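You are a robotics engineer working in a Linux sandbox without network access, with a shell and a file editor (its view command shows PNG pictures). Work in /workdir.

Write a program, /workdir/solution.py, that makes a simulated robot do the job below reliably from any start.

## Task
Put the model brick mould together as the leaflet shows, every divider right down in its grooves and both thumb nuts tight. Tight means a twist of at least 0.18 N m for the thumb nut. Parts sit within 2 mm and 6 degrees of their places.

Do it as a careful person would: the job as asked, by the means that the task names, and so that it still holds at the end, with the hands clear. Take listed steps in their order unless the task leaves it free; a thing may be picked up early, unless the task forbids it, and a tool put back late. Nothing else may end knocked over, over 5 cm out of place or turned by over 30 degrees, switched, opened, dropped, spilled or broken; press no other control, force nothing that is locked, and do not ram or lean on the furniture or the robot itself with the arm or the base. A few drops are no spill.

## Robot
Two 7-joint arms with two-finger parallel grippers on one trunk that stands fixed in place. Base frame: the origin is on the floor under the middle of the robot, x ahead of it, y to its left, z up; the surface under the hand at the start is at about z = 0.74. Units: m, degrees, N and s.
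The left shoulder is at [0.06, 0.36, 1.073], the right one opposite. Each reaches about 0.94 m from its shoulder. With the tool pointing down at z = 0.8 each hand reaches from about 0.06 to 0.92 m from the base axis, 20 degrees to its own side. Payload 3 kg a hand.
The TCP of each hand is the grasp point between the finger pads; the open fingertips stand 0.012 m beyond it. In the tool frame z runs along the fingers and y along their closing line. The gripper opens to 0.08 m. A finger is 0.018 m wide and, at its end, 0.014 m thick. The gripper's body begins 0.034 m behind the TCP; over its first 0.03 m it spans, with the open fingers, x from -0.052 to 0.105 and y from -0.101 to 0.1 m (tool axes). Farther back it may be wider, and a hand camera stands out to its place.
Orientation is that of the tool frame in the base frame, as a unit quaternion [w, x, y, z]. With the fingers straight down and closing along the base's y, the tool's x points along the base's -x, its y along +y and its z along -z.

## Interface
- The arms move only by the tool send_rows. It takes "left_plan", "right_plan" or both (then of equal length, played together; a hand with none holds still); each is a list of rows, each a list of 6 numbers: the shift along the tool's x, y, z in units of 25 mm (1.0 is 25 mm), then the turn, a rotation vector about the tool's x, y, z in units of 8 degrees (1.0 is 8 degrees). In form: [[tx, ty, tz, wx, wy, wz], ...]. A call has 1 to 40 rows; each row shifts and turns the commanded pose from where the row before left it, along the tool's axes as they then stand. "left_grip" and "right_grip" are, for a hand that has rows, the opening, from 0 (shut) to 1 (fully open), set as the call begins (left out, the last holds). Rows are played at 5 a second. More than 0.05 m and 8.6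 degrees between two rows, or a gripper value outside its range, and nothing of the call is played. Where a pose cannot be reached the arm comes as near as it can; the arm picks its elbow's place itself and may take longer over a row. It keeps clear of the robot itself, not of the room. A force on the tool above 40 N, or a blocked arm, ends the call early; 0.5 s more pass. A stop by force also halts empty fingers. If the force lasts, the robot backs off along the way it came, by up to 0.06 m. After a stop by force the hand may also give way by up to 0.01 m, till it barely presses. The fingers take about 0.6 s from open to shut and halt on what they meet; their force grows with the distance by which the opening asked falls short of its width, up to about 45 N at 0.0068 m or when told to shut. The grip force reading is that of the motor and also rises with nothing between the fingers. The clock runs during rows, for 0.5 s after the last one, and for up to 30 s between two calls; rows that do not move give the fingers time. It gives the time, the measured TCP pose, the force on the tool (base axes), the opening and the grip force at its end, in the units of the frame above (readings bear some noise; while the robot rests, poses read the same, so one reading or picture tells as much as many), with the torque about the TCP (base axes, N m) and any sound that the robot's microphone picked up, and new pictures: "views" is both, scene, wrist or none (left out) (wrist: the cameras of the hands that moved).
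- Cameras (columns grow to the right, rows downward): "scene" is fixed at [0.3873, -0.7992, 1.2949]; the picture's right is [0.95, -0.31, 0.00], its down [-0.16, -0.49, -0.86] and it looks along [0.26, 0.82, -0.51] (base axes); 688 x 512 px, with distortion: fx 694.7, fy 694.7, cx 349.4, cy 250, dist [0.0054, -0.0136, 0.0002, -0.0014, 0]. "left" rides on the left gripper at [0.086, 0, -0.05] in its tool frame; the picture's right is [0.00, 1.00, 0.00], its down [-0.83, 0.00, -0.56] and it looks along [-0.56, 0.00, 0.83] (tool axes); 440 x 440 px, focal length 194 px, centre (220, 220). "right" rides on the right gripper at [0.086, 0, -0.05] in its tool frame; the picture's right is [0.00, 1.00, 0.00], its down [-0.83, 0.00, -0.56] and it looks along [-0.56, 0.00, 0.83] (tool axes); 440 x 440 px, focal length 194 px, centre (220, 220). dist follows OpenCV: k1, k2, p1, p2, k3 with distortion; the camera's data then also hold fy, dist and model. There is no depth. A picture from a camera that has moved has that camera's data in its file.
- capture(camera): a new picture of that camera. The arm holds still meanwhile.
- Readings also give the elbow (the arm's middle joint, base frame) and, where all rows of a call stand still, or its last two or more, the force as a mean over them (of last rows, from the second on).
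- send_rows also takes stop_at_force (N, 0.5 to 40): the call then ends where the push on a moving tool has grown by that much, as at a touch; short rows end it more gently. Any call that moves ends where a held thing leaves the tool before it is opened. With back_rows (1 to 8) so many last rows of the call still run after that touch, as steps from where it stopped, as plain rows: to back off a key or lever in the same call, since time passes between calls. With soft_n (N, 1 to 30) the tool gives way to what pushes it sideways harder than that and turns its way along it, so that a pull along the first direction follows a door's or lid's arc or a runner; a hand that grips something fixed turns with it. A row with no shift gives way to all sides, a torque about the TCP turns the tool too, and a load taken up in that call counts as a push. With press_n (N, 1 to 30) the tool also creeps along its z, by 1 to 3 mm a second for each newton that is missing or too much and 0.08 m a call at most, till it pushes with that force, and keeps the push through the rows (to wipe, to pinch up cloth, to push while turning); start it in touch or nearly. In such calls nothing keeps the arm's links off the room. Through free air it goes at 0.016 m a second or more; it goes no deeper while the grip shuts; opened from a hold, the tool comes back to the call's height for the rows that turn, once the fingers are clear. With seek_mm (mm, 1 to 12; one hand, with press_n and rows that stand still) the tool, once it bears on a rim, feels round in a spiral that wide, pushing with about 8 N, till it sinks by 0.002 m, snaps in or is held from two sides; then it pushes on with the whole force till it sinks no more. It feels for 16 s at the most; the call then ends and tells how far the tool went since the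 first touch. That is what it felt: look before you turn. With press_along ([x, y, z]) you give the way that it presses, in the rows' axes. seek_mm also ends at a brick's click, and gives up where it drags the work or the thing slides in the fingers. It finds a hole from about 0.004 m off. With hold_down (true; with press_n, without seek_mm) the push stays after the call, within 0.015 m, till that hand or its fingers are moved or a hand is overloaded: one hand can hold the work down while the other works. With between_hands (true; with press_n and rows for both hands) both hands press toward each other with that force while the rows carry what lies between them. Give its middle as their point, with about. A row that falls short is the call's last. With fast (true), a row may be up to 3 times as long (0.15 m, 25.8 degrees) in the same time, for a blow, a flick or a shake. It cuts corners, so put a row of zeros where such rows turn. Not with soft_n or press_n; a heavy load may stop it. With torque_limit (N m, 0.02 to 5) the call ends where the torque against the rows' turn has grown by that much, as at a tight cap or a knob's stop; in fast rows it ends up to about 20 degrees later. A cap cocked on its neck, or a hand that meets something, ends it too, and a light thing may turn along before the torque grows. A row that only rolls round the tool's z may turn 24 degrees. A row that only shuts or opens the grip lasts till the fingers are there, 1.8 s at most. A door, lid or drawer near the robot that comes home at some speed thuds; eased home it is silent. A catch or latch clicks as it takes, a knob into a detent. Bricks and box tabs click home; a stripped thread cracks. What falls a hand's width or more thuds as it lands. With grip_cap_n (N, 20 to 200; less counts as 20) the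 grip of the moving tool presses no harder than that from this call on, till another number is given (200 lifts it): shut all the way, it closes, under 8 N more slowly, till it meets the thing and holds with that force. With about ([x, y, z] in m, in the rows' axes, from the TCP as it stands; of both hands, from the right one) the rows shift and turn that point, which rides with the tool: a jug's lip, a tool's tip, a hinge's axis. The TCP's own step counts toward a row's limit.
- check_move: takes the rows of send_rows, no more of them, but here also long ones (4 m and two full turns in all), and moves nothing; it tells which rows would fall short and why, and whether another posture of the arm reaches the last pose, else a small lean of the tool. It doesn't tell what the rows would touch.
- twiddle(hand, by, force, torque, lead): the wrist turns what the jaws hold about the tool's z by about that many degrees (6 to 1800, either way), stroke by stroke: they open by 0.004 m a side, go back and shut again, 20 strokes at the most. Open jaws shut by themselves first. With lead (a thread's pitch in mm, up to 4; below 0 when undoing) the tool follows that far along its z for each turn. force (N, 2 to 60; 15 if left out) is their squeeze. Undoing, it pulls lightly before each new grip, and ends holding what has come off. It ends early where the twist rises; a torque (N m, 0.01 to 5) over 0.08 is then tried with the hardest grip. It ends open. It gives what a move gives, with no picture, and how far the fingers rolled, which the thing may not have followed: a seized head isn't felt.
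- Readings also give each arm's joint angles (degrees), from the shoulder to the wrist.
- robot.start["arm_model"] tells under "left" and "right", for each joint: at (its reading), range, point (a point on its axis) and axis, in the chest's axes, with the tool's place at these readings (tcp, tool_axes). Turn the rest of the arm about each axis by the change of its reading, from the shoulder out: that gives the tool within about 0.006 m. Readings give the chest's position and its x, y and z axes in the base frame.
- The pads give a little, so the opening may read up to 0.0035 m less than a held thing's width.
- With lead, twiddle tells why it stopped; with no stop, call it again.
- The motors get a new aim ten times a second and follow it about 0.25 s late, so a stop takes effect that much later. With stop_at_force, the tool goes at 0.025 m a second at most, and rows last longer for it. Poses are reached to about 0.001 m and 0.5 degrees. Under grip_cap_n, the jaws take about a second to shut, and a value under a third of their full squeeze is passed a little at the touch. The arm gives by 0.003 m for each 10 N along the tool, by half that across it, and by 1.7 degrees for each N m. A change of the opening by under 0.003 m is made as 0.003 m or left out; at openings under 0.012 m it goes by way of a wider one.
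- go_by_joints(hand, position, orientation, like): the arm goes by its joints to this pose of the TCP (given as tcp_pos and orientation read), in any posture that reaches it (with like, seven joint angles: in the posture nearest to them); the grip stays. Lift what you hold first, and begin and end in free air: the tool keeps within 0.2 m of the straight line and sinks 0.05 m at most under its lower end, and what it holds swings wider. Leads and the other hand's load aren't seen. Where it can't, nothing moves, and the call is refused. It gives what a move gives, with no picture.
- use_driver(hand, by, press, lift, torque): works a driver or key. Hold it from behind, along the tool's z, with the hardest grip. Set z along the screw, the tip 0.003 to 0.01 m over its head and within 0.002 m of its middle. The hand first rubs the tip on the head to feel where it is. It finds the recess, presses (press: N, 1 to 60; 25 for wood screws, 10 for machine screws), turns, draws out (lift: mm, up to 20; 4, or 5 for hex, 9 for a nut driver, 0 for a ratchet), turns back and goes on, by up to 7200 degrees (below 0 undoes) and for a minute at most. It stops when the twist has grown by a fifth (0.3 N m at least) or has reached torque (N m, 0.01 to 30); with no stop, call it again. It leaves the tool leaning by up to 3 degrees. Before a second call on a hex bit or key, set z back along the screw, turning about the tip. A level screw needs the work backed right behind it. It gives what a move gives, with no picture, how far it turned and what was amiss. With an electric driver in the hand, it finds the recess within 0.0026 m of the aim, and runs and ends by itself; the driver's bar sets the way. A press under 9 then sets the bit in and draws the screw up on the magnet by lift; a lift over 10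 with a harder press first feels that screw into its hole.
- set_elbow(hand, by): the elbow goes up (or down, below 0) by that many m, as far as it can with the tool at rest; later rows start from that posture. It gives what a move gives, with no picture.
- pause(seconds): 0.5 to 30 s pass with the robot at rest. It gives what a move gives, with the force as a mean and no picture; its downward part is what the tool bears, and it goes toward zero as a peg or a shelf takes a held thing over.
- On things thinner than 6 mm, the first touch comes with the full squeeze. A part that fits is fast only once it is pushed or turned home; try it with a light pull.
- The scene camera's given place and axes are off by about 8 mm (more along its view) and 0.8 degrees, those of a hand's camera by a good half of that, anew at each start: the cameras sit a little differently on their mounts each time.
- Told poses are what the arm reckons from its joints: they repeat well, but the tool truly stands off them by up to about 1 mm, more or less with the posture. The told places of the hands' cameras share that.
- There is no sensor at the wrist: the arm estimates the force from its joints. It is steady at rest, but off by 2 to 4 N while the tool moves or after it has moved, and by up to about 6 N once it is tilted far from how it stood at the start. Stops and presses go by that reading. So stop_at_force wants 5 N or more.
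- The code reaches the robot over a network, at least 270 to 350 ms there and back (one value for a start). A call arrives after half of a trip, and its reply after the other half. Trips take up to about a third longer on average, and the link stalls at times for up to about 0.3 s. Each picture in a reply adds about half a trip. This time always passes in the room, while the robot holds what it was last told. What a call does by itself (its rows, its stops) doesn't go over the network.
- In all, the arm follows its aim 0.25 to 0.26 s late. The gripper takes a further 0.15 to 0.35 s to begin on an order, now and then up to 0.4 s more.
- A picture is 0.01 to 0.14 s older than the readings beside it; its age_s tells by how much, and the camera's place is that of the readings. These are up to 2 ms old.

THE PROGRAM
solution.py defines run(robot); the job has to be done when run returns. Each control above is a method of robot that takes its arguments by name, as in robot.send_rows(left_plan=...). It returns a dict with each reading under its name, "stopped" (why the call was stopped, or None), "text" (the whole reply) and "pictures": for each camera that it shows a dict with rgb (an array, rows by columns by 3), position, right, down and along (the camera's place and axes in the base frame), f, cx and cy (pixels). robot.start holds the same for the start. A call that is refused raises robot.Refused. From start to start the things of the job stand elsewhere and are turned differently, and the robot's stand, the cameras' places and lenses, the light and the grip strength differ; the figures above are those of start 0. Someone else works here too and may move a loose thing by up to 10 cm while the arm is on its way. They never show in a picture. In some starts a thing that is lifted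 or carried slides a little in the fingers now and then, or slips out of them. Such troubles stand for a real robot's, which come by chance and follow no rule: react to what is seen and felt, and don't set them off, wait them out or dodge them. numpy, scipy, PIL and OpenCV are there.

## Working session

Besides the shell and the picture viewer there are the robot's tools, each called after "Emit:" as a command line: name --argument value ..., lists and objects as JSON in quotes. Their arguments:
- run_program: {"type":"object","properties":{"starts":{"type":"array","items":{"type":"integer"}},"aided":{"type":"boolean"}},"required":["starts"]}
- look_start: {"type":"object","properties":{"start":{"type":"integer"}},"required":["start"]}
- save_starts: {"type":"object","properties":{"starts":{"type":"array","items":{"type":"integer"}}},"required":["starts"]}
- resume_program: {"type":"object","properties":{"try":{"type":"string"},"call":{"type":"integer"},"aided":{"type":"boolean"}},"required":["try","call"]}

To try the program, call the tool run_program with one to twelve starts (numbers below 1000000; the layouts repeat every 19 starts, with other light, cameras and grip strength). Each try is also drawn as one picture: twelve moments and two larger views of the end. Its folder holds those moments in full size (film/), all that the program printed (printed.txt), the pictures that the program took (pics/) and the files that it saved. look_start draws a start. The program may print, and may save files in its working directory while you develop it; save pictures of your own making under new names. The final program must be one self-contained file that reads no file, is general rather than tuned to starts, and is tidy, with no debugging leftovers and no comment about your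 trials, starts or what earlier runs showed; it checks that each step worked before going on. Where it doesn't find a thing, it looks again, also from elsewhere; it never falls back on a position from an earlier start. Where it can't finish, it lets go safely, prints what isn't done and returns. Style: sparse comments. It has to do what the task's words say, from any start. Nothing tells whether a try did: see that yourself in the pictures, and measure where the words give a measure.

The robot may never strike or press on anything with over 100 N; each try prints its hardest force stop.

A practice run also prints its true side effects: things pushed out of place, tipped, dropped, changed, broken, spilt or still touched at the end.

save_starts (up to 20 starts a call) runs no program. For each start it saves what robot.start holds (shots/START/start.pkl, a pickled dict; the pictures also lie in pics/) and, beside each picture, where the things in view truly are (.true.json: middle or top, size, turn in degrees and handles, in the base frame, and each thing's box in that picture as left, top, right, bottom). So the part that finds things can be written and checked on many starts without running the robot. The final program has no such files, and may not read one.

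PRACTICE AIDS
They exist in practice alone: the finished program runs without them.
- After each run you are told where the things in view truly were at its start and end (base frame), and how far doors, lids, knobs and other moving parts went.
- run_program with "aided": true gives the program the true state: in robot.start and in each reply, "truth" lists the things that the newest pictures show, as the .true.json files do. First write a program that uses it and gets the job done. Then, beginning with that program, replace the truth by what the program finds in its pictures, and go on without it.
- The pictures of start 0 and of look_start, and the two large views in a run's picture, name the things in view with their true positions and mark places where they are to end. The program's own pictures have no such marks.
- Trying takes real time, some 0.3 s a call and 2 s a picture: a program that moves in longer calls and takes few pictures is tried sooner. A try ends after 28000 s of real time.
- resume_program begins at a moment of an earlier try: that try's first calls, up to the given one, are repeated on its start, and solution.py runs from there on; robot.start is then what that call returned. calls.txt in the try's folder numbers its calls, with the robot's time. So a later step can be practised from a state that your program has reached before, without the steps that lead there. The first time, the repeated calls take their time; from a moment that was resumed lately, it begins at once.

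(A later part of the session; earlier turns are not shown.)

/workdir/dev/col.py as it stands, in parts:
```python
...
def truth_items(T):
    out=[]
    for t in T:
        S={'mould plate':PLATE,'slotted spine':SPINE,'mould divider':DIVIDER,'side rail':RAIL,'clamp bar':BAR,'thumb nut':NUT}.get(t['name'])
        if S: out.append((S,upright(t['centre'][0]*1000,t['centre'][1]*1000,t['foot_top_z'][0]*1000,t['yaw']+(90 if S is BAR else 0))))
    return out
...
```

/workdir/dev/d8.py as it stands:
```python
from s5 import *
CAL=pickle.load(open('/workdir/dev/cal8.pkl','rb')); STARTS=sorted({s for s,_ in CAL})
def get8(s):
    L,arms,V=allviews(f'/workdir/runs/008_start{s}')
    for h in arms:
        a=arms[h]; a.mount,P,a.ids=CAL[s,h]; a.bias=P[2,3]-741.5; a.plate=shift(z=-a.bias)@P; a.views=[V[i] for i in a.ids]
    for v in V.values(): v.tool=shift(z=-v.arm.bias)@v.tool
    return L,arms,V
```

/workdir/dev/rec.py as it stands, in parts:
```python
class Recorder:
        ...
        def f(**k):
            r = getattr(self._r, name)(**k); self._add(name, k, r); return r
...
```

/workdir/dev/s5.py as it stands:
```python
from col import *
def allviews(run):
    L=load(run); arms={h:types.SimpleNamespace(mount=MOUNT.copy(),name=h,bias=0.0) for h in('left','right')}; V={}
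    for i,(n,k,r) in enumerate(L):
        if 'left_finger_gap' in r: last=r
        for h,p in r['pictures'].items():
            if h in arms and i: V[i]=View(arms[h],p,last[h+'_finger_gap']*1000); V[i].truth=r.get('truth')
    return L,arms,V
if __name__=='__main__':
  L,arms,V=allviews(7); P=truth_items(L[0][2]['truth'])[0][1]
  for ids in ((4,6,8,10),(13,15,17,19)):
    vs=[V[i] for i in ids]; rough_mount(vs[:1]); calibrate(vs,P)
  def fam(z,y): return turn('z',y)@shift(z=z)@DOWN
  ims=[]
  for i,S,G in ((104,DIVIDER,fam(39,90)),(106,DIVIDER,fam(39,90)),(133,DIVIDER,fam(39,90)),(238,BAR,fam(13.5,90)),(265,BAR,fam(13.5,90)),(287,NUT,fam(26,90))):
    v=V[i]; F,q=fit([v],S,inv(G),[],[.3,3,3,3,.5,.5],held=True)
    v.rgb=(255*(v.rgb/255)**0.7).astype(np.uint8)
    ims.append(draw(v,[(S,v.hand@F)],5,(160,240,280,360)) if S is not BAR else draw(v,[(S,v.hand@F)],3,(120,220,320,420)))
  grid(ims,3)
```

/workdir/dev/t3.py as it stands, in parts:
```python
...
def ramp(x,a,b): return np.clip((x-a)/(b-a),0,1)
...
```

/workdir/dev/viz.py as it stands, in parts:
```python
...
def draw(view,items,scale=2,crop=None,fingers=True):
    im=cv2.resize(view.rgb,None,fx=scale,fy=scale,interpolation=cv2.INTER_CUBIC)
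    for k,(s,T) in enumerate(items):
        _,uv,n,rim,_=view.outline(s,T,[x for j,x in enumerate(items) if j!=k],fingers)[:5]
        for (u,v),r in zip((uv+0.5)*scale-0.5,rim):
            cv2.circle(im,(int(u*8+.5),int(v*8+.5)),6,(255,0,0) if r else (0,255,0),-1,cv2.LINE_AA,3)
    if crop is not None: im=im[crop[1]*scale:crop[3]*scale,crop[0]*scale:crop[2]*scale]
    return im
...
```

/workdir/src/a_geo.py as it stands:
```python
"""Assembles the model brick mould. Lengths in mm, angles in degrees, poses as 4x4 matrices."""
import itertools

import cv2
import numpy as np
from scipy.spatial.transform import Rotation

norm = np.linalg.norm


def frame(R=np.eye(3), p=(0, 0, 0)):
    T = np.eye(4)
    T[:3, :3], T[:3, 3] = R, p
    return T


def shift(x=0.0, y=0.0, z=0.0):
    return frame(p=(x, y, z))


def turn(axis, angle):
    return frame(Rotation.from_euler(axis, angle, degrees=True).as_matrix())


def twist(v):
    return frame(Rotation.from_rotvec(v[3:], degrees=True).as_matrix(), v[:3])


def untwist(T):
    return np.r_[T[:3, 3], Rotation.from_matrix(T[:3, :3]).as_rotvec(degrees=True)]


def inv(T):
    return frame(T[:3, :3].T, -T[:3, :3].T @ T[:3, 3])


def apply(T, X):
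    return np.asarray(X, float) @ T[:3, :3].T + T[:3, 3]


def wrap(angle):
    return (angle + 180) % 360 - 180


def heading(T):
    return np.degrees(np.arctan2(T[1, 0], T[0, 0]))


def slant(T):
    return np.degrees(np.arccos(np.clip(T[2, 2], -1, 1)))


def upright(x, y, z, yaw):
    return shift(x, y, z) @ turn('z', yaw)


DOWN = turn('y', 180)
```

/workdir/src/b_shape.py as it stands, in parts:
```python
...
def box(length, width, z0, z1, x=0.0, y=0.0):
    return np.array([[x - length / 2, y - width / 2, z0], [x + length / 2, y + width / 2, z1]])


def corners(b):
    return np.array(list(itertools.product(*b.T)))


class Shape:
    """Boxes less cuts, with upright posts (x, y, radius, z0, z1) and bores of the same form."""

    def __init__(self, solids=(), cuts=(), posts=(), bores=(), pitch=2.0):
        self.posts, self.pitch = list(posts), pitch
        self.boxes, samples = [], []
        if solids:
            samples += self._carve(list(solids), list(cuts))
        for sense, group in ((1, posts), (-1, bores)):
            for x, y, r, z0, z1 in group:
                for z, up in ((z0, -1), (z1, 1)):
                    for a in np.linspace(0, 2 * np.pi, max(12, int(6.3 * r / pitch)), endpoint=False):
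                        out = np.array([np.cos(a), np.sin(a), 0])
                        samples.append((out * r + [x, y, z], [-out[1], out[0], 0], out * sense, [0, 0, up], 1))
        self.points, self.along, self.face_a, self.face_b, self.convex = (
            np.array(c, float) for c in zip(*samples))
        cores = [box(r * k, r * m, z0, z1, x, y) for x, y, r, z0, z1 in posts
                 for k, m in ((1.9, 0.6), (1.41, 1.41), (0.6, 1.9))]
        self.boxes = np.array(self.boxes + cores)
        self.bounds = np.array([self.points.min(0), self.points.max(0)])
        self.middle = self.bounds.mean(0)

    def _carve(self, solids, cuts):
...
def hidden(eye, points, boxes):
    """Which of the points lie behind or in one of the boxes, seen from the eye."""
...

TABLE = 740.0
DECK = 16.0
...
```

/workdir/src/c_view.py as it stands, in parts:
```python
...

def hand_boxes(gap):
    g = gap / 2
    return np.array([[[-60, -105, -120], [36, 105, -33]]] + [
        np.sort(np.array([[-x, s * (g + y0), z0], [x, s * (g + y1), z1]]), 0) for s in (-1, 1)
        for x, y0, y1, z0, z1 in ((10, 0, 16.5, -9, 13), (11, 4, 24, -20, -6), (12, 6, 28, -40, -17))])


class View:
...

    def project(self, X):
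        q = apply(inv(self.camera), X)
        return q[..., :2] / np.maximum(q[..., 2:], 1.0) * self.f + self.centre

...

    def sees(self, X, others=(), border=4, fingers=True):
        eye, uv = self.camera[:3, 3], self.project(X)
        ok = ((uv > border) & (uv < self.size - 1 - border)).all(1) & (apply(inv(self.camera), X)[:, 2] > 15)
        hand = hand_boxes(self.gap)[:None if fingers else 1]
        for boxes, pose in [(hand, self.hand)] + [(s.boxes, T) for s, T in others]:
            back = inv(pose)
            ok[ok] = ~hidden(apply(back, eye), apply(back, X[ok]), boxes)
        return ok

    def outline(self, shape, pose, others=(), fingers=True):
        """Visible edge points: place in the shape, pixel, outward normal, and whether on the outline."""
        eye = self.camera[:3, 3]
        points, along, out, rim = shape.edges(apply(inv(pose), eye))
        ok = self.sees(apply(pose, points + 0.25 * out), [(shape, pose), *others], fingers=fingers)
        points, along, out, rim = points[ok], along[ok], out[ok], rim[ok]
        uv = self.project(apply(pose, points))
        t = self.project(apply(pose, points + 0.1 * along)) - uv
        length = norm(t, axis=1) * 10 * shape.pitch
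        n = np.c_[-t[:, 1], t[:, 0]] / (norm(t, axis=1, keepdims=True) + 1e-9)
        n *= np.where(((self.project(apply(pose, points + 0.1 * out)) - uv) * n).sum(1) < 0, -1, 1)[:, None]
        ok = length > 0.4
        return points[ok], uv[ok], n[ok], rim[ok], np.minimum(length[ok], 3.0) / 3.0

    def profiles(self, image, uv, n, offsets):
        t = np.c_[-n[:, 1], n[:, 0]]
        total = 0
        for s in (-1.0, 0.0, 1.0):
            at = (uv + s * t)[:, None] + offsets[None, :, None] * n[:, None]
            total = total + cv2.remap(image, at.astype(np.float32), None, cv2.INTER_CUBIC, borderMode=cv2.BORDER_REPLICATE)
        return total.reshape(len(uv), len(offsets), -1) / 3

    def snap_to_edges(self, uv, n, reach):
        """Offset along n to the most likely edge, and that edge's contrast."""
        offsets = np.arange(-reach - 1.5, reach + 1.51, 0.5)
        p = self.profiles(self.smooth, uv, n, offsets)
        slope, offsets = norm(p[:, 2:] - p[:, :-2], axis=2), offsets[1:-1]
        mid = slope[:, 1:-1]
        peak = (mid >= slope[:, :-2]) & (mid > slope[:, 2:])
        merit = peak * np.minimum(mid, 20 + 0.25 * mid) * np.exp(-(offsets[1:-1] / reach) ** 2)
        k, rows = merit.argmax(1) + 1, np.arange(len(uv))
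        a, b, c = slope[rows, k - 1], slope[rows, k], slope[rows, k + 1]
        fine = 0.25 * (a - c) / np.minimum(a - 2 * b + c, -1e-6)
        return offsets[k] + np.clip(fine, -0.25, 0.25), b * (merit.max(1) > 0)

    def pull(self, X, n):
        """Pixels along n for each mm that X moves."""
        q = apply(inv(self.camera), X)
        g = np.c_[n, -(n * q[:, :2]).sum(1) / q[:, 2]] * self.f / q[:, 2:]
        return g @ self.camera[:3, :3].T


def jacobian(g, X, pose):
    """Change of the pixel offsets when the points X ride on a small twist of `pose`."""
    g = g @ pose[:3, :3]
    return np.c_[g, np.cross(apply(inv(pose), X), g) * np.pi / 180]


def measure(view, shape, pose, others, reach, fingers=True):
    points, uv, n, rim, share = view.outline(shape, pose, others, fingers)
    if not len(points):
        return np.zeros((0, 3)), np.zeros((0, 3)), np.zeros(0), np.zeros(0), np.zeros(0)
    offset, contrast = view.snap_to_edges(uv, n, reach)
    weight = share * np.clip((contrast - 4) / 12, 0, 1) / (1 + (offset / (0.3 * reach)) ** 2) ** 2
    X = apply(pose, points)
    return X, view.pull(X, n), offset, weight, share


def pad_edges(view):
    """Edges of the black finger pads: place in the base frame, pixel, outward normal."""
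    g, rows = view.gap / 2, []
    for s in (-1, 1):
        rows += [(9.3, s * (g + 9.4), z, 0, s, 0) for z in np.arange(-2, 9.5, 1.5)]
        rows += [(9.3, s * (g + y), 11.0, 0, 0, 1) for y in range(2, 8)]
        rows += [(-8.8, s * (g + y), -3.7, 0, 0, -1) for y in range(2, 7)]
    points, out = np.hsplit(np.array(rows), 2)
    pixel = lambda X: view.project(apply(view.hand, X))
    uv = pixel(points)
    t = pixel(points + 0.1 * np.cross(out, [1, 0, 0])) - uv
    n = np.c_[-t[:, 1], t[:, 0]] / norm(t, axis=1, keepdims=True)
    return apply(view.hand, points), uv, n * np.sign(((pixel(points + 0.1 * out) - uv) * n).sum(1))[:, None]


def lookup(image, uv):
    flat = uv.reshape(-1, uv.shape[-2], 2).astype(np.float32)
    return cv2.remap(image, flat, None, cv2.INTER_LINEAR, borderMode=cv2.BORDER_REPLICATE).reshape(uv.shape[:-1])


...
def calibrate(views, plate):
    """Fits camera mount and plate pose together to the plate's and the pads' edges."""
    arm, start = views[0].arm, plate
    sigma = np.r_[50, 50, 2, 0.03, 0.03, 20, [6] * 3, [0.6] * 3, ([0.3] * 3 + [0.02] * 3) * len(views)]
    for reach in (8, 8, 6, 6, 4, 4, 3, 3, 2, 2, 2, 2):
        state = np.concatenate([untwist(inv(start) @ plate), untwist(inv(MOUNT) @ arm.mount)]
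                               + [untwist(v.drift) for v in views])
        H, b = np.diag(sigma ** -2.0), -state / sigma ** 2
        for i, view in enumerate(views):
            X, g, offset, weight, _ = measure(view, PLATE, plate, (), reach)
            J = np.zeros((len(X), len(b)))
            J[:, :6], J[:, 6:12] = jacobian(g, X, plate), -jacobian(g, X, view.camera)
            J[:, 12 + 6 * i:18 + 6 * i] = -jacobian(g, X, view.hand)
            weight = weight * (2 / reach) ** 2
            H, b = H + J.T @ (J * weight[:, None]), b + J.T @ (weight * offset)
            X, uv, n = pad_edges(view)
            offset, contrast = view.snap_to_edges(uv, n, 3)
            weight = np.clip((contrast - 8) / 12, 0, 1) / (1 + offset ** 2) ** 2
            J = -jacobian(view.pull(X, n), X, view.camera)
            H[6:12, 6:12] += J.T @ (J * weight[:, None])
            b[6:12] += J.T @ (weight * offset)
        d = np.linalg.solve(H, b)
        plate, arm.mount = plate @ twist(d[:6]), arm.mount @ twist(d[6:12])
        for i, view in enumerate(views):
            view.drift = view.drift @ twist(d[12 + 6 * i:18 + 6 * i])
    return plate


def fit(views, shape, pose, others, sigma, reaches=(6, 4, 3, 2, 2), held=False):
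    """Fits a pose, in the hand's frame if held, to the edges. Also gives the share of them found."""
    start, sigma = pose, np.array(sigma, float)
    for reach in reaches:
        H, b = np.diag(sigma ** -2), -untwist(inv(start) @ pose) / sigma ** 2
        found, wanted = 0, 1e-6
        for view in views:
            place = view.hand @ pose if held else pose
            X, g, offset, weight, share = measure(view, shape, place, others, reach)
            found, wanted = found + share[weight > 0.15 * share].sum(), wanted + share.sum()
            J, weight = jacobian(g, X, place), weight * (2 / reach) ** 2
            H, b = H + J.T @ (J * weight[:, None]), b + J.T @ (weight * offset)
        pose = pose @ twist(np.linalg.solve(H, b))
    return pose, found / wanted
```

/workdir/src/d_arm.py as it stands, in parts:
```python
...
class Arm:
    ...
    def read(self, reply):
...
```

```bash
cd /workdir; python3 - <<'E'
s=open('src/b_shape.py').read()
i=s.index('TABLE = 740.0')
s=s[:i]+'''def depth(points, boxes):
    """How far each point lies outside the boxes; negative inside."""
    middle, half = boxes.mean(1), (boxes[:, 1] - boxes[:, 0]) / 2
    return (np.abs(points[:, None] - middle) - half).max(2).min(1)


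def clearance(some, others, enough=10.0):
    """The least gap between two groups of placed shapes, counted up to `enough`."""
    for (a, A), (b, B) in itertools.product(some, others):
        T = inv(B) @ A
        pairs = ((a, b, T), (b, a, inv(T)))
        spans = [(apply(R, s.corners), t.bounds) for s, t, R in pairs]
        if max(np.maximum(c.min(0) - hi, lo - c.max(0)).max() for c, (lo, hi) in spans) < enough:
            enough = min(enough, *(depth(apply(R, s.points), t.boxes).min() for s, t, R in pairs))
    return enough


class Part(Shape):
    """A pinch is (closing axis, width, contact points); the first is the one to fit the part with."""

    def __init__(self, name, tint, pinches, twins=(), **body):
        super().__init__(**body)
        self.name, self.tint, self.pinches = name, tint, pinches
        self.twins = [self.about_middle(T) for T in (np.eye(4), *twins)]
        size = self.bounds[1] - self.bounds[0]
        self.rests = [T for T in RESTS if abs(T[2, :3]) @ size < 50]
        self.lever = np.sqrt(size @ size - size ** 2) / 2
        X = np.random.default_rng(0).uniform(self.bounds[0] - 6, self.bounds[1] + 6, (4000, 3))
        d = depth(X, self.boxes)
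        self.core, self.shell = X[d < -0.5][:70] - self.middle, X[(d > 3) & (d < 6)][:70] - self.middle

    def about_middle(self, T):
        return shift(*self.middle) @ T @ shift(*-self.middle)


TABLE = 740.0
DECK = 16.3
SLOTS = (-76.0, -38.0, 0.0, 38.0, 76.0)
STUDS = (-98.0, 98.0)
HALF = turn('z', 180)
RESTS = [turn('x', a) for a in (0, 90, 180, 270)] + [turn('y', a) for a in (90, 270)]

PLATE = Shape([box(240, 100, 0, 16)],
              [box(173, 7, 12, 16)] + [box(230, 15, 12, 16, y=y) for y in (-25, 25)],
              [(x, 0, 3.9, 16, 54) for x in STUDS], pitch=3.0)
BOARD = Shape([box(290, 250, 0, 8)], pitch=8.0)
DESK = Shape([box(3000, 3000, -100, 0)], pitch=1000.0)
LEAFLET = Shape([box(30, 440, 0, 330, x=15)], pitch=8.0)

SPINE = Part('spine', 'grey',
             [(1, 4, [(x, 0, 22) for x in (0, -19, 19, -48, 48)]),
              (1, 4, [(x, 0, 7) for x in (0, -55, 55)]),
              (2, 29, [(x, 0, 14.5) for x in (-19, 19, -57, 57)])],
             [HALF], solids=[box(169, 4, 0, 29)], cuts=[box(4.8, 4, 16.5, 29, x) for x in SLOTS])
RAIL = Part('rail', 'blue',
            [(1, 12, [(x, 0, 23.5) for x in (0, -19, 19, -48, 48)]),
             (1, 12, [(x, 0, 5.5) for x in (0, -55, 55)]),
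             (2, 29, [(x, 0, 14.5) for x in (0, -30, 30, -60, 60)])],
            solids=[box(226, 12, 0, 29)],
            cuts=[box(4.8, 4, 0, 29, x, 4) for x in SLOTS] + [box(19, 12, 25, 29, x) for x in (-97.3, 97.3)])
DIVIDER = Part('divider', 'gold',
               [(0, 20, [(0, 0, 32)]), (0, 45, [(0, 0, 9), (0, 0, 18)]), (2, 39, [(0, 0, 19.5)]),
                (1, 4, [(0, 0, 32), (-15, 0, 10), (15, 0, 10)])],
               [HALF], solids=[box(45, 4, 0, 24), box(20, 4, 24, 39)], cuts=[box(4.7, 4, 0, 12.5)], pitch=1.2)
BAR = Part('bar', 'black',
           [(0, 74, [(0, 0, 4.5)]), (1, 18, [(x, 0, 4.5) for x in (0, -24, 24)]),
            (2, 9, [(x, 0, 4.5) for x in (0, -24, 24)])],
           [HALF, turn('x', 180), turn('y', 180)],
           solids=[box(74, 18, 0, 9)], bores=[(0, 0, 4.7, 0, 9)], pitch=1.5)
NUT = Part('nut', 'gold',
           [(1, 25.4, [(0, 0, 20.5)]), (1, 18, [(0, 0, 5)]), (2, 27, [(0, 0, 13.5)])],
           [turn('z', a) for a in range(30, 360, 30)],
           posts=[(0, 0, 9, 0, 14), (0, 0, 12.7, 14, 27)], pitch=1.5)
HOLDERS = {DIVIDER: Shape([box(60, 14, -2, 10)]), SPINE: Shape([box(184, 14, -2, 10)])}

SEATS = ([(SPINE, shift(z=11.5))]
         + [(RAIL, T @ shift(0, -25, 11.5)) for T in (np.eye(4), HALF)]
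         + [(DIVIDER, upright(x, 0, DECK, 90)) for x in SLOTS]
         + [(BAR, upright(x, 0, 36.5, 90)) for x in STUDS]
         + [(NUT, shift(x, 0, 45.5)) for x in STUDS])

FINGER = Shape([box(18, 14, -9, 12, y=7), box(20, 19, -20, -9, y=12.5), box(22, 22, -34, -20, y=16)], pitch=3.0)
PALM = Shape([box(87, 202, -110, -34, x=-8.5), box(70, 56, -80, -34, x=70), box(110, 110, -270, -110)], pitch=10.0)


def hand_at(pose, gap):
    return [(PALM, pose)] + [(FINGER, pose @ T @ shift(y=gap / 2)) for T in (np.eye(4), HALF)]
'''
s=s.replace("        self.middle = self.bounds.mean(0)\n","        self.middle, self.corners = self.bounds.mean(0), corners(self.bounds)\n")
s=s.replace("        self.bounds = np.array([self.points.min(0), self.points.max(0)])\n","        self.bounds = np.array([self.points.min(0), self.points.max(0)])\n")
s=s.replace('''    """Boxes less cuts, with upright posts (x, y, radius, z0, z1) and bores of the same form."""
''','''    """Boxes less cuts, with upright posts (x, y, radius, z0, z1) and bores of the same form."""
    tint = None
''')
s=s.replace("BOARD = Shape(","PLATE.tint = 'grey'\nBOARD = Shape(")
open('src/b_shape.py','w').write(s)

s=open('src/c_view.py').read()
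s=s.replace("((10, 0, 16.5, -9, 13), (11, 4, 24, -20, -6), (12, 6, 28, -40, -17))","((9.6, 0, 16, -9, 12), (11, 4, 24, -20, -6), (12, 6, 28, -40, -17))")
s=s.replace('''    def project(self, X):''','''    @functools.cached_property
    def tints(self):
        """For each material, how much each pixel looks like it. The table's colour is the reference."""
        light = np.log(cv2.GaussianBlur(self.rgb.astype(np.float32), (0, 0), 1.0) + 4) - self.arm.table_colour
        red, blue = light[..., 0] - light[..., 1], light[..., 2] - light[..., 1]
        bright = light[..., 1] - np.median(light[:270, :, 1])
        warm = ramp(red - blue, 0.2, 0.4)
        t = {'gold': ramp(-blue - red / 4 + bright / 4, 0.4, 0.62), 'blue': ramp(blue, 0.2, 0.36)}
        t['black'] = ramp(3 * (red + blue) - bright, 1.0, 1.5) * ramp(blue - red, 0.35, 0.2)
        t['grey'] = ramp(red + blue / 4, 0.04, 0.09) * (1 - warm) * (1 - t['blue']) * ramp(bright, -1.3, -0.8)
        t['wood'], t['mould'] = warm, np.max(list(t.values()), 0)
        return {k: v.astype(np.float32) for k, v in t.items()}

    def covered(self, things):
        """The pixels on which these placed boxes fall."""
        mask = np.zeros(self.size[::-1], np.uint8)
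        for boxes, pose in things:
            for b in boxes:
                uv = np.clip(self.project(apply(pose, corners(b))), -5000, 5000)
                cv2.fillConvexPoly(mask, cv2.convexHull(uv.round().astype(np.int32)), 1)
        return cv2.dilate(mask, np.ones((5, 5), np.uint8)) > 0

    @functools.cached_property
    def blind(self):
        mask = self.covered([(hand_boxes(self.gap)[1:], self.hand)])
        mask[int(self.project(apply(self.hand, [36, 0, -33]))[1]):] = True
        mask[0] = mask[:, 0] = mask[:, -1] = True
        return mask

    def project(self, X):''')
s=s.replace("def hand_boxes(gap):",'''def ramp(x, a, b):
    return np.clip((x - a) / (b - a), 0, 1)


def hand_boxes(gap):''')
i=s.index("    def snap_to_edges"); j=s.index("    def pull")
s=s[:i]+'''    def slopes(self, uv, n, reach):
        """Contrast along each normal in half-pixel steps, and where it peaks."""
        offsets = np.arange(-reach - 1, reach + 1.01, 0.5)
        p = self.profiles(self.smooth, uv, n, offsets)
        slope = norm(p[:, 2:] - p[:, :-2], axis=2)
        mid = slope[:, 1:-1]
        return offsets[2:-2], slope, mid * ((mid >= slope[:, :-2]) & (mid > slope[:, 2:]))

    def snap_to_edges(self, uv, n, reach):
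        """Offset along n to the most likely edge, and that edge's contrast."""
        offsets, slope, peaks = self.slopes(uv, n, reach)
        k = (np.minimum(peaks, 20 + peaks / 4) * np.exp(-(offsets / reach) ** 2)).argmax(1)
        rows = np.arange(len(uv))
        a, b, c = (slope[rows, k + i] for i in range(3))
        return offsets[k] + np.clip(0.25 * (a - c) / np.minimum(a - 2 * b + c, -1e-6), -0.25, 0.25), peaks[rows, k]

    def merits(self, uv, n, rim, tint, reach):
        """How well each offset along n suits as an edge, and on the outline as the border of the tint."""
        offsets, _, peaks = self.slopes(uv, n, reach)
        spread = np.arange(-3, 3.01, 0.5)
        edge = -maximum_filter_like(ramp(peaks, 4, 18), spread)
        return edge

'''+s[j:]
open('src/c_view.py','w').write(s)
E
sed -n '/def merits/,/def pull/p' src/c_view.py | head -3
```

```text
    def merits(self, uv, n, rim, tint, reach):
        """How well each offset along n suits as an edge, and on the outline as the border of the tint."""
        offsets, _, peaks = self.slopes(uv, n, reach)
```

```bash
cd /workdir; python3 - <<'E'
s=open('src/c_view.py').read()
i=s.index("    def merits"); j=s.index("    def pull")
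s=s[:i]+'''    def merits(self, uv, n, rim, tint, reach):
        """How well each offset along n suits as an edge, and on the outline as the border of the tint."""
        offsets, _, peaks = self.slopes(uv, n, reach)
        bell = np.exp(-(offsets[:, None] - offsets) ** 2 / 1.3).astype(np.float32)
        edge = (ramp(peaks, 4, 18)[:, :, None] * bell).max(1)
        t = self.profiles(self.tints[tint], uv, n, np.arange(-reach - 3, reach + 3.01, 0.5))[..., 0]
        border = (t[:, :-12] + t[:, 3:-9] - t[:, 9:-3] - t[:, 12:]) / 2
        return edge - 0.4 + rim[:, None] * (border - 0.25)

'''+s[j:]
s=s.replace("def outline(self, shape, pose, others=(), fingers=True):","def outline(self, shape, pose, others=()):").replace("[(shape, pose), *others], fingers=fingers)","[(shape, pose), *others])")
s=s.replace("def sees(self, X, others=(), border=4, fingers=True):","def sees(self, X, others):").replace("(uv > border) & (uv < self.size - 1 - border)","(uv > 4) & (uv < self.size - 5)")
i=s.index("        hand = hand_boxes(self.gap)[:None"); j=s.index("    def outline")
s=s[:i]+'''        for boxes, pose in [(hand_boxes(self.gap), self.hand)] + [(s.boxes, T) for s, T in others]:
            back = inv(pose)
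            start, points = apply(back, eye), apply(back, X)
            near = ok.copy()
            near[ok] = hidden(start, points[ok], np.array([[boxes.min((0, 1)), boxes.max((0, 1))]]))
            ok[near] = ~hidden(start, points[near], boxes)
        return ok

'''+s[j:]
s=s.replace('''"""Visible edge points: place in the shape, pixel, outward normal, and whether on the outline."""''','''"""Visible edge points: place, pixel, outward normal, whether on the outline, and weight."""''')
s=s.replace("return points[ok], uv[ok], n[ok], rim[ok], np.minimum","return apply(pose, points[ok]), uv[ok], n[ok], rim[ok], np.minimum")
i=s.index("def measure("); j=s.index("def pad_edges")
s=s[:i]+'''def trust(offset, contrast, reach):
    return ramp(contrast, 4, 16) / (1 + (offset / (0.3 * reach)) ** 2) ** 2 * (2 / reach) ** 2


'''+s[j:]
s=s.replace('''            X, g, offset, weight, _ = measure(view, PLATE, plate, (), reach)
''','''            X, uv, n, _, share = view.outline(PLATE, plate)
            offset, contrast = view.snap_to_edges(uv, n, reach)
            g, weight = view.pull(X, n), share * trust(offset, contrast, reach)
''').replace("            weight = weight * (2 / reach) ** 2\n","")
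i=s.index("def fit(")
s=s[:i]+'''def anneal(score, samples, spread, rng, rounds=6):
    """Random search: the best samples breed with ever less spread. Gives the best one and its score."""
    for k in range(rounds):
        value = score(samples, k)
        best = samples[np.argsort(-value)[:24]]
        samples = np.repeat(best, 20, 0)
        samples[1:] += rng.normal(size=samples[1:].shape) * spread * 0.62 ** k
    return best[0], value.max()


Fit = collections.namedtuple('Fit', 'pose evidence quality')


def align(views, pieces, pose, others, pivot, sigma, sweeps=(12, 5)):
    """Fits the pose of a rigid group of shapes to the pictures.

    `sigma` is the doubt about that pose, as a twist of the frame `pivot`. Each sweep searches so many
    pixels wide; least squares on the nearest edges then gives the last tenths.
    """
    sigma, local, state = np.array(sigma, float), inv(pivot) @ pose, np.zeros(6)
    rng = np.random.default_rng(1)

    def gather(reach, sweep):
        here, rows = pivot @ twist(state), []
        group = [(shape, here @ local @ T) for shape, T in pieces]
        for view, (k, (shape, T)) in itertools.product(views, enumerate(group)):
            X, uv, n, rim, share = view.outline(shape, T, [*group[:k], *group[k + 1:], *others])
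            if len(X):
                found = (view.merits(uv, n, rim, shape.tint, reach) if sweep else
                         np.array(view.snap_to_edges(uv, n, reach)).T)
                rows.append((jacobian(view.pull(X, n), X, here), found, share))
        return [np.concatenate(c) for c in zip(*rows)]

    if not gather(1, False):
        return Fit(pose, 0.0, -1.0)
    for k, reach in enumerate(sweeps):
        J, merit, share = gather(reach, True) or (np.zeros((1, 6)), np.zeros((1, 4 * reach + 1)), np.ones(1))
        some = rng.choice(len(J), 500, p=share / share.sum())
        J, merit = J[some].astype(np.float32), merit[some]
        blurred = [cv2.blur(merit, (w, 1)) for w in (reach | 1, reach // 2 | 1, 3)] + [merit] * 3

        def score(d, level):
            at = np.clip(d.astype(np.float32) @ J.T * 2 + 2 * reach + 0.5, 0, 4 * reach).astype(int)
            return blurred[level][np.arange(500), at].mean(1) - 0.012 * (((state + d) / sigma) ** 2).sum(1)

        spread = np.minimum(sigma, reach / (np.abs(J).mean(0) + 1e-6) / 3)
        first = np.r_[np.zeros((1, 6)), rng.normal(size=(1500, 6)) * spread * 1.2]
        state = untwist(twist(state) @ twist(anneal(score, first, spread / 2, rng)[0]))
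    for reach in (2.5, 2, 2):
        J, found, share = gather(reach, False) or (np.zeros((1, 6)), np.zeros((1, 2)), np.ones(1))
        weight = share * trust(*found.T, reach)
        H, b = np.diag(sigma ** -2) + J.T @ (J * weight[:, None]), J.T @ (weight * found[:, 0]) - state / sigma ** 2
        state = untwist(twist(state) @ twist(np.linalg.solve(H, b)))
    _, merit, share = gather(2, True) or (None, np.zeros((1, 9)), np.ones(1))
    return Fit(pivot @ twist(state) @ local, share @ merit[:, 4], share @ merit[:, 4] / (share.sum() + 5))
'''
open('src/c_view.py','w').write(s)
s=open('src/a_geo.py').read()
s=s.replace("import itertools\n","import collections\nimport functools\nimport itertools\n")
open('src/a_geo.py','w').write(s)
E
git mv 2>/dev/null; mv src/d_arm.py src/e_arm.py
cat > src/d_find.py <<'E'


# ---------------------------------------------------------------- finding things

def grid(lo, hi, step):
    return np.stack(np.meshgrid(*[np.arange(a, b + 1e-6, step) for a, b in zip(lo, hi)], indexing='ij'), -1)


def plan_view(views, tint, z):
    """The tint laid flat on the height z in cells of 4 mm, from -1 to 1, and 0 where it wasn't seen."""
    X = grid((380, -720, z), (1100, 720, z), 4)[:, :, 0]
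    total, count = np.zeros((2, *X.shape[:2]), np.float32)
    for view in views:
        uv = view.project(X)
        seen = lookup(view.blind.astype(np.float32), uv) == 0
        total, count = total + seen * (2 * lookup(view.tints[tint], uv) - 1), count + seen
    return X, total / np.maximum(count, 1)


def match_flat(X, picture, template, yaws, allowed):
    """The best place for a template, given as a function of its own x and y."""
    cells, best = grid((-220, -220, 0), (220, 220, 0), 4)[:, :, 0], (-1, None)
    for yaw in yaws:
        kernel = template(*np.moveaxis(apply(turn('z', -yaw), cells), -1, 0)[:2]).astype(np.float32)
        kernel /= 2 * np.where(kernel > 0, (kernel > 0).sum(), (kernel < 0).sum())
        score = cv2.filter2D(picture, -1, kernel, borderType=cv2.BORDER_CONSTANT) * allowed
        k = np.unravel_index(score.argmax(), score.shape)
        if score[k] > best[0]:
            best = score[k], upright(*X[k][:2], TABLE, yaw)
    return best


def find_slab(views, shape, tint, near, radius):
    """Score and rough pose of a flat rectangular thing."""
    X, picture = plan_view(views, tint, TABLE + shape.boxes[0, 1, 2] * 0.75)

    def template(x, y):
        out = np.maximum(abs(x) - shape.bounds[1, 0], abs(y) - shape.bounds[1, 1])
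        return 1.0 * ((out < 0) & (out > -45)) - ((out > 0) & (out < 20))

    return match_flat(X, picture, template, range(-180, 0, 2), norm(X[..., :2] - near[:2], axis=2) < radius)


def find_leaflet(views, plate):
    """Pose of the leaflet's leaning face, from the line where it stands on the table."""
    X, picture = plan_view(views, 'grey', TABLE)

    def template(x, y):
        return ((abs(y) < 200) & (x > -22) & (x < 34)) * np.sign(x + 0.01) - ((abs(abs(y) - 225) < 15) & (abs(x - 10) < 10))

    score, foot = match_flat(X, picture, template, range(-20, 21, 2), X[..., 0] > plate[0, 3] + 90)
    return score, foot @ turn('y', 33)


def occupancy(views, tint, X, known):
    """How far the pictures agree that these points are filled with the tint."""
    total, count = np.zeros((2, *X.shape[:-1]), np.float32)
    for view in views:
        t = view.tints[tint]
        t = np.where(view.covered([(s.boxes, T) for s, T in known if s.tint != tint]), np.maximum(t, 0.4), t)
        t = np.where(view.covered([(s.boxes, T) for s, T in known if s.tint == tint]), 0.35, t)
        uv = view.project(X)
        seen = lookup(view.blind.astype(np.float32), uv) == 0
        total, count = total + seen * np.log(lookup(t, uv) + 0.1), count + seen
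    return np.exp((total - 0.7 * np.maximum(3 - count, 0)) / np.maximum(count, 3)) - 0.1


def nearest_rest(shape, pose):
    """The same pose laid level on the nearest face, and the angle to it."""
    angle, k = min((slant(pose @ inv(T)), k) for k, T in enumerate(shape.rests))
    R = turn('z', heading(pose @ inv(shape.rests[k]))) @ shape.rests[k]
    return shift(*apply(pose, shape.middle)) @ R @ shift(*-shape.middle), angle


def lowest(shape, pose):
    return apply(pose, shape.points)[:, 2].min()


def refine(views, shape, pose, others, doubt, level):
    """Fits a part at rest: level on a face, or leaning anyhow."""
    if level:
        pose = nearest_rest(shape, pose)[0]
        lean = 1.0 if shape in HOLDERS and slant(pose) < 1 else 0.1
        pivot = shift(*apply(pose, shape.middle))
        sigma = [doubt, doubt, min(doubt, 2.5), lean, lean, np.degrees(doubt / max(shape.lever))]
    else:
        pivot, sigma = pose @ shift(*shape.middle), np.r_[[doubt] * 3, np.degrees(doubt / shape.lever)]
    if shape in HOLDERS and slant(pose) < 10 and abs(pose[2, 3] - TABLE - 10) < 5:
        others = [*others, (HOLDERS[shape], pose)]
    return align(views, [(shape, np.eye(4))], pose, others, pivot, sigma)


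def guesses(shape, X, filled, seeds):
    """For each face that it may lie on, the pose in which the shape best fills the occupied cells."""
    rng, top, found = np.random.default_rng(2), np.array(filled.shape) - 1, []
    step, spread = X[1, 0, 0, 0] - X[0, 0, 0, 0], np.r_[4, 4, 3, np.minimum(np.degrees(5 / shape.lever), 10)]
    spread[:2] += shape.lever.max() / 15
    for rest in shape.rests:
        def rotations(q):
            return Rotation.from_euler('z', q[:, 6:], degrees=True).as_matrix() @ rest[:3, :3] @ Rotation.from_rotvec(
                q[:, 3:6], degrees=True).as_matrix()

        def score(q, _):
            R = rotations(q)
            P = np.einsum('nij,mj->nmi', R, np.r_[shape.core, shape.shell]) + q[:, None, :3]
            at = np.rint((P - X[0, 0, 0]) / step).astype(int)
            value = filled[tuple(np.moveaxis(np.clip(at, 0, top), -1, 0))] * (at[..., 2] >= 0)
            tilt = np.degrees(np.arccos(np.clip(R[:, 2] @ rest[2, :3], -1, 1)))
            return value[:, :len(shape.core)].mean(1) - 0.7 * value[:, len(shape.core):].mean(1) - 0.002 * tilt

        first = np.c_[seeds[rng.integers(len(seeds), size=1500)], np.zeros((1500, 3)), rng.uniform(0, 360, 1500)]
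        q, value = anneal(score, first, np.r_[spread, 0], rng, 7)
        found.append((value, frame(rotations(q[None])[0], q[:3]) @ shift(*-shape.middle)))
    return sorted(found, key=lambda f: -f[0])


def best_reading(views, shape, poses, others, doubt):
    """The best supported of these poses; a part more likely stands upright or lies level than leans."""
    fits = []
    for pose in poses:
        fit = refine(views, shape, pose, others, doubt, True)
        fits.append((fit.evidence * (1.1 if slant(fit.pose) < 10 else 1), fit))
        if nearest_rest(shape, pose)[1] > 3 or fit.quality < 0.6:
            fit = refine(views, shape, pose, others, doubt, False)
            fits.append((fit.evidence * 0.85, fit))
    return max(fits, key=lambda f: f[0])[1]


def flips(shape, pose):
    """The poses that fill the same box but are told apart by the part's details."""
    turns = [np.eye(4)] + [shape.about_middle(turn(axis, 180)) for axis in 'xyz']
    return [pose @ T for k, T in enumerate(turns)
            if not any(np.allclose(T, S @ twin, atol=1e-6) for S in turns[:k] for twin in shape.twins)]


def find_parts(views, shape, centre, radius, known, count):
    """Fits of up to so many parts of one shape about the centre, apart from the known things."""
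    X = grid((*(centre[:2] - radius), TABLE + 1), (*(centre[:2] + radius), TABLE + 78), 2.5)
    filled, found = occupancy(views, shape.tint, X, known), []
    for _ in range(count + 3):
        if len(found) == count or (filled > 0.6).sum() < 10:
            break
        options = guesses(shape, X, filled, X[filled > 0.6])
        if options[0][0] < 0.25:
            break
        poses = [pose for value, pose in options[:3] if value > 0.75 * options[0][0]]
        fit = best_reading(views, shape, poses, known, 3)
        fit = best_reading(views, shape, flips(shape, fit.pose), known, 2)
        fit = fit._replace(evidence=(fit.evidence,options[0][0]))
        if fit.quality > 0.3:
            found.append(fit)
            known = [*known, (shape, fit.pose)]
        some = filled > 0.2
        for pose in (fit.pose, poses[0]):
            filled[some] *= depth(apply(inv(pose), X[some]), shape.bounds[None]) > 4
    return found
E
python3 - <<'E'
import re
s=open('/workdir/dev/viz.py').read()
s=s.replace("if j!=k],fingers)[:5]","if j!=k])[:5]")
open('/workdir/dev/viz.py','w').write(s)
s=open('/workdir/dev/d8.py').read()
s=s.replace("a.views=[V[i] for i in a.ids]","a.views=[V[i] for i in a.ids]; a.table_colour=np.log(np.median(a.views[0].smooth[:120],(0,1))+4)")
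open('/workdir/dev/d8.py','w').write(s)
E
cat > dev/t6.py <<'E'
from d8 import *
def err(S,P,items):
    c=[(norm(apply(P,S.middle)-apply(T,S.middle)),T) for s,T in items if s is S]
    if not c: return None
    T=min(c,key=lambda x:x[0])[1]
    return min((np.r_[apply(inv(T),apply(P,S.middle))-S.middle,untwist(inv(T)@P@w)[3:]] for w in S.twins),key=lambda e:norm(e[3:]))
if __name__=='__main__':
  np.set_printoptions(precision=1)
  for s in [int(x) for x in sys.argv[1:]] or STARTS:
    L,arms,V=get8(s); T=L[0][2]['truth']; items=truth_items(T); t0=time.time()
    for h,a in arms.items():
        q,P=find_slab(a.views[:1],PLATE,'grey',np.array([680,40]),300); e=untwist(inv(a.plate)@P); 
        q2,B=find_slab(a.views[5:],BOARD,'wood',np.array([700,P[1,3]+(285 if h=='left' else -285)]),150)
        tb=[t for t in T if 'board' in t['name'] and (t['name'][0]=='d')==(h=='left')][0]
        q3,Lf=find_leaflet(a.views[:3],P)
        print(s,h[0],'plate %.2f'%q,e[[0,1,5]],'board %.2f'%q2,B[:2,3]-np.array(tb['centre'][:2])*1000,(heading(B)-tb['yaw']+45)%90-45,'leaf %.2f'%q3,Lf[:2,3],round(heading(Lf)))
        known=[(PLATE,a.plate)]
        for S,n in ((SPINE,1),(DIVIDER,5)) if h=='left' else ((RAIL,2),(BAR,2),(NUT,2)):
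            F=find_parts(a.views[5:],S,B[:3,3],175,known,n)
            E=np.array([err(S,f.pose,items) for f in F])
            if len(F): print('   ',S.name,len(F),'hull',np.array([f.evidence[1] for f in F])*100//1,'q',np.array([f.quality for f in F])*100//1,'mean',E.mean(0)[:3],'dev',abs(E-E.mean(0)).max(0)[:3],abs(E).max(0)[3:])
            else: print('   ',S.name,'none')
    print('   %.0fs'%(time.time()-t0))
E
export OMP_NUM_THREADS=1 OPENBLAS_NUM_THREADS=1; python3 dev/t6.py 0 7
```

```text
0 l plate 0.85 [-3.7  4.8 -0.4] board 0.80 [-1. -2.] 0.0 leaf 0.86 [884.  48.] -2
    spine 1 hull [70.] q [66.] mean [ 0.1 -0.9 -0.2] dev [0. 0. 0.] [0.1 0.2 0.7]
    divider 5 hull [83. 84. 81. 74. 68.] q [58. 63. 54. 51. 53.] mean [-0.4 -1.5 -1.1] dev [0.6 0.6 0.6] [0.1 0.1 0.7]
0 r plate 0.87 [-0.4  5.3 -0.4] board 0.64 [-21.   7.] 0.0 leaf 0.89 [880. -12.] -2
    rail 2 hull [80. 78.] q [91. 88.] mean [ 1.3 -0.2 -0.7] dev [0.  0.1 0. ] [0.  0.  0.2]
    bar 2 hull [78. 69.] q [86. 83.] mean [-0.4 -0.7 -0.7] dev [0.4 0.1 0. ] [0.  0.  0.3]
    nut 2 hull [86. 68.] q [91. 81.] mean [ 1.5 -0.7 -0.5] dev [0.5 0.1 0. ] [0.  0.  7.4]
   15s
7 l plate 0.83 [-0.3  3.2 -0.8] board 0.80 [ 2. -3.] 1.0 leaf 0.86 [880. -16.] 0
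    spine 1 hull [69.] q [75.] mean [ 1.3 -0.1 -0.5] dev [0. 0. 0.] [0.2 0.  0.3]
    divider 5 hull [83. 78. 76. 57. 52.] q [73. 71. 59. 60. 62.] mean [ 1.1 -1.5 -0.5] dev [0.4 0.8 0.2] [0.3 0.1 0.5]
7 r plate 0.84 [ 4.5  4.4 -0.7] board 0.63 [-19.   7.] -1.0 leaf 0.80 [884. -16.] 0
    rail 2 hull [81. 79.] q [90. 88.] mean [0.9 1.2 0. ] dev [0.2 0.1 0.1] [0.  0.  0.2]
    bar 2 hull [79. 80.] q [92. 87.] mean [ 0.6 -0.7 -0.5] dev [0.1 0.1 0.1] [0.  0.  0.2]
    nut 2 hull [87. 88.] q [87. 83.] mean [ 1.6 -0.1 -0.4] dev [0.1 0.1 0.1] [0.  0.  9.7]
   13s
```

```bash
cd /workdir; export OMP_NUM_THREADS=1 OPENBLAS_NUM_THREADS=1; sed -i "s/t\['wood'\], t\['mould'\] = warm, np.max/t['wood'], t['mould'] = np.maximum(warm, t['blue']), np.max/" src/c_view.py; sed -i "s/find_leaflet(a.views\[:3\],P)/find_leaflet(a.views[:1]+a.views[5:] if h=='left' else [v for b in arms.values() for v in b.views[:1]+b.views[5:]],P)/; s/Lf\[:2,3\],round/Lf[:2,3]-[0,tb['centre'][1]*1000*(h=='right')],round/" dev/t6.py; (python3 dev/t6.py 3 5 6 9 10 > /tmp/a.txt &  python3 dev/t6.py 12 14 15 16 18 > /tmp/b.txt; wait); cat /tmp/a.txt /tmp/b.txt | sed 's/  */ /g; s/\.\]/]/g; s/\. / /g'
```

```text
3 l plate 0.88 [0.5 3.1 0.3] board 0.82 [ 1 -2] -1.0 leaf 0.93 [884 80] 0
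 spine 1 hull [65] q [69] mean [ 0.8 1.5 -0.3] dev [0 0 0] [0.1 0 0.3]
 divider 5 hull [87 77 79 78 72] q [66 59 67 47 59] mean [-0 0.7 -0.4] dev [3.5 0.4 5.3] [ 0.8 90 0.8]
3 r plate 0.87 [-2.6 3.6 0.6] board 0.84 [1 0] 1.0 leaf 0.92 [884 300] 0
 rail 2 hull [81 83] q [90 94] mean [-0.5 -0.3 -0.7] dev [0.2 0.1 0 ] [0 0 0.3]
 bar 2 hull [74 72] q [86 89] mean [-1.2 1.4 -0.7] dev [0.2 0.1 0.2] [0 0 0.2]
 nut 2 hull [86 84] q [89 89] mean [-0.3 -2.2 -0.9] dev [0.1 0 0.1] [0 0 9.1]
 15s
5 l plate 0.80 [-1.8 4.9 1.8] board 0.78 [ 2 -2] -2.0 leaf 0.91 [888 -72] 0
 spine 1 hull [69] q [61] mean [ 0.5 1.5 -0.8] dev [0 0 0] [0.1 0 0.2]
 divider 5 hull [86 79 76 73 62] q [75 57 61 65 57] mean [ 0.4 0.1 -1.3] dev [0.7 0.9 0.6] [0.2 0.1 0.5]
5 r plate 0.84 [ 0.3 4.7 -0.4] board 0.86 [2 0] 0.0 leaf 0.91 [888 280] 0
 rail 2 hull [82 83] q [90 93] mean [-1.1 1.3 -0.4] dev [0.2 0.1 0 ] [0 0 0.1]
 bar 2 hull [81 77] q [90 87] mean [ 0.5 0.8 -0.2] dev [0.1 0.1 0.1] [0 0 0.2]
 nut 2 hull [86 75] q [88 42] mean [-0.3 0.2 6.7] dev [0.1 0.4 7.1] [ 86.2 158 9 ]
 13s
6 l plate 0.86 [-0.1 3.4 0.3] board 0.84 [ 0 -2] -1.0 leaf 0.89 [880 92] 0
 spine 1 hull [69] q [72] mean [ 0.4 -0.3 -0.9] dev [0 0 0] [0.1 0 0.4]
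 divider 5 hull [82 78 76 70 67] q [66 62 62 61 61] mean [ 1 -1.3 -0.5] dev [0.4 0.6 1 ] [0.2 0.1 0.8]
6 r plate 0.82 [1.4 4.3 0.3] board 0.84 [2 0] 0.0 leaf 0.90 [880 304] 0
 rail 2 hull [78 78] q [87 86] mean [-0.2 2.3 0.1] dev [0 0.1 0 ] [0 0 0.1]
 bar 2 hull [79 75] q [86 81] mean [1.6 0.4 0.4] dev [0.1 0 0.2] [0 0 0.2]
 nut 2 hull [87 63] q [84 80] mean [ 0.1 1.4 -0.5] dev [0.1 0 0.1] [0 0 5.1]
 14s
9 l plate 0.83 [-1.1 2.6 -0.3] board 0.80 [1 1] 2.0 leaf 0.89 [880 116] 0
 spine 1 hull [69] q [63] mean [ 0.4 1.3 -0.5] dev [0 0 0] [0.3 0.1 0.2]
 divider 5 hull [86 81 78 66 64] q [61 60 46 56 50] mean [1 0 0.3] dev [0.6 0.5 4.8] [1 0.3 0.9]
9 r plate 0.85 [ 0.5 2.8 -0.2] board 0.85 [2 1] 0.0 leaf 0.90 [884 285] 0
 rail 2 hull [81 84] q [84 88] mean [-0.7 0.6 -0.3] dev [0.3 0.1 0 ] [0 0 0.4]
 bar 2 hull [79 71] q [84 77] mean [ 0.1 0.7 -0.7] dev [0.2 0.1 0 ] [0 0 0.5]
 nut 2 hull [86 60] q [88 72] mean [-0.1 -0.2 -0.5] dev [0.4 0.3 0.1] [0 0 8.8]
 15s
10 l plate 0.85 [-2.4 3.7 -1 ] board 0.80 [0 3] 0.0 leaf 0.93 [888 88] 2
 spine 1 hull [68] q [71] mean [-1.9 0.7 -0.6] dev [0 0 0] [0.1 0.2 0.2]
 divider 5 hull [85 80 83 73 63] q [69 63 67 55 61] mean [-1.7 0.3 -0.8] dev [0.4 0.6 0.3] [0.2 0.1 0.3]
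10 r plate 0.85 [-3.3 5.3 -0.9] board 0.82 [ 0 -2] -1.0 leaf 0.90 [888 266] 2
 rail 2 hull [83 83] q [84 88] mean [-0.1 0.3 -0.5] dev [0.1 0 0 ] [0 0 0.4]
 bar 2 hull [75 71] q [80 80] mean [-0.8 0.3 -1.1] dev [0.4 0.6 0.1] [0 0 0.4]
 nut 2 hull [87 75] q [83 41] mean [ 0.3 -0.9 6.4] dev [0.2 0.2 7.3] [ 96.4 152 1 ]
 14s
12 l plate 0.82 [0 5.7 1.9] board 0.77 [4 2] 0.0 leaf 0.90 [896 60] 0
 spine 1 hull [72] q [63] mean [-0.8 2.4 3.4] dev [0 0 0] [10.4 3.5 1.9]
 divider 5 hull [84 77 74 74 63] q [65 52 48 46 47] mean [-0 1.6 -1.4] dev [0.4 0.4 0.5] [0.1 0.2 0.6]
12 r plate 0.85 [0.5 3.5 2 ] board 0.81 [1 2] 0.0 leaf 0.88 [896 258] 0
 rail 2 hull [83 83] q [88 92] mean [-0.1 -0.8 -0.7] dev [0.2 0.1 0.1] [0 0 0]
 bar 2 hull [79 74] q [88 85] mean [-1.7 1 0.1] dev [0.2 0.1 0 ] [0 0 0.2]
 nut 2 hull [87 73] q [87 41] mean [ 0.2 -2.1 7.1] dev [0.3 0.4 7.1] [ 53.4 171.9 7.8]
 15s
14 l plate 0.84 [-1.3 3.4 -0.4] board 0.79 [0 3] -1.0 leaf 0.92 [892 80] 0
 spine 1 hull [69] q [64] mean [ 0.2 1.6 -0.5] dev [0 0 0] [0.1 0 0.5]
 divider 5 hull [85 82 79 72 64] q [60 63 59 54 56] mean [-0.9 0.2 -0.7] dev [0.5 0.5 0.9] [0.1 0.2 0.8]
14 r plate 0.84 [-4.4 3.1 -0.5] board 0.84 [-2 4] 0.0 leaf 0.92 [892 300] 0
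 rail 2 hull [81 83] q [84 86] mean [-1.8 0.1 -1.3] dev [0 0.2 0 ] [0 0 0]
 bar 2 hull [81 77] q [90 82] mean [-0.9 2.1 -1.1] dev [0.1 0.1 0.1] [0 0 0.1]
 nut 2 hull [87 77] q [86 39] mean [-1.2 -1.2 5.8] dev [0.1 0 7 ] [ 73.6 164.2 12 ]
 14s
15 l plate 0.89 [-0.1 3.5 -0.1] board 0.81 [ 1 -1] 1.0 leaf 0.90 [884 72] 0
 spine 1 hull [72] q [61] mean [-1.5 1.6 -0.5] dev [0 0 0] [0.3 0.2 0.4]
 divider 5 hull [86 78 80 73 68] q [66 69 58 58 52] mean [-0 0.8 -0.9] dev [0.7 0.5 0.1] [0.2 0.2 0.7]
15 r plate 0.86 [ 0.3 5 -0 ] board 0.83 [0 2] 1.0 leaf 0.89 [884 286] 0
 rail 2 hull [81 82] q [81 86] mean [-0.2 -0.3 -0.5] dev [0.3 0.1 0 ] [0 0 0.4]
 bar 2 hull [82 75] q [87 80] mean [-1.2 0.8 -1 ] dev [0.2 0.2 0 ] [0 0 0.3]
 nut 2 hull [87 56] q [85 70] mean [ 0.3 -1.3 -0.5] dev [0.1 0.1 0.1] [ 0 0 12.5]
 14s
16 l plate 0.85 [-3.1 3.9 -0.7] board 0.79 [1 1] -1.0 leaf 0.92 [888 132] 0
 spine 1 hull [68] q [61] mean [ 0.7 0.1 -0.8] dev [0 0 0] [0.1 0.1 0.1]
 divider 5 hull [86 80 79 72 68] q [58 60 62 60 54] mean [-0.1 -0.8 -1.1] dev [0.9 0.7 0.8] [0.1 0.1 0.9]
16 r plate 0.84 [-3.7 4.1 -0.9] board 0.83 [-2 2] 0.0 leaf 0.92 [888 298] 0
 rail 2 hull [81 78] q [85 79] mean [ 0.8 -0.3 -1 ] dev [0 0.2 0 ] [0 0 0.1]
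 bar 2 hull [80 75] q [80 77] mean [-1.2 -0.6 -1 ] dev [0 0.1 0.1] [0 0 0.1]
 nut 2 hull [88 59] q [81 36] mean [ 1.2 -1.6 6.3] dev [0.1 0 7.1] [ 71.6 165.1 6.7]
 15s
18 l plate 0.84 [-0.8 4.7 0.8] board 0.87 [0 0] 0.0 leaf 0.91 [880 176] 0
 spine 1 hull [69] q [72] mean [ 1.3 -0.5 -0.9] dev [0 0 0] [0 0.1 0.3]
 divider 5 hull [85 80 78 62 57] q [48 69 66 59 61] mean [ 0.5 -1 -0.9] dev [2.5 0.4 2.8] [ 0.6 90 0.6]
18 r plate 0.81 [ 0.1 2.6 -1.1] board 0.85 [2 0] 0.0 leaf 0.90 [880 300] 0
 rail 2 hull [82 82] q [81 87] mean [ 1.2 1.7 -1.2] dev [0.1 0.2 0 ] [0 0 0]
 bar 2 hull [83 73] q [88 79] mean [ 0.8 -0.4 -1.7] dev [0.1 0.2 0 ] [0 0 0.1]
 nut 2 hull [87 66] q [82 40] mean [1.5 0.3 5.9] dev [0.1 0.2 7.1] [ 38.2 175.9 11.4]
 14s
```

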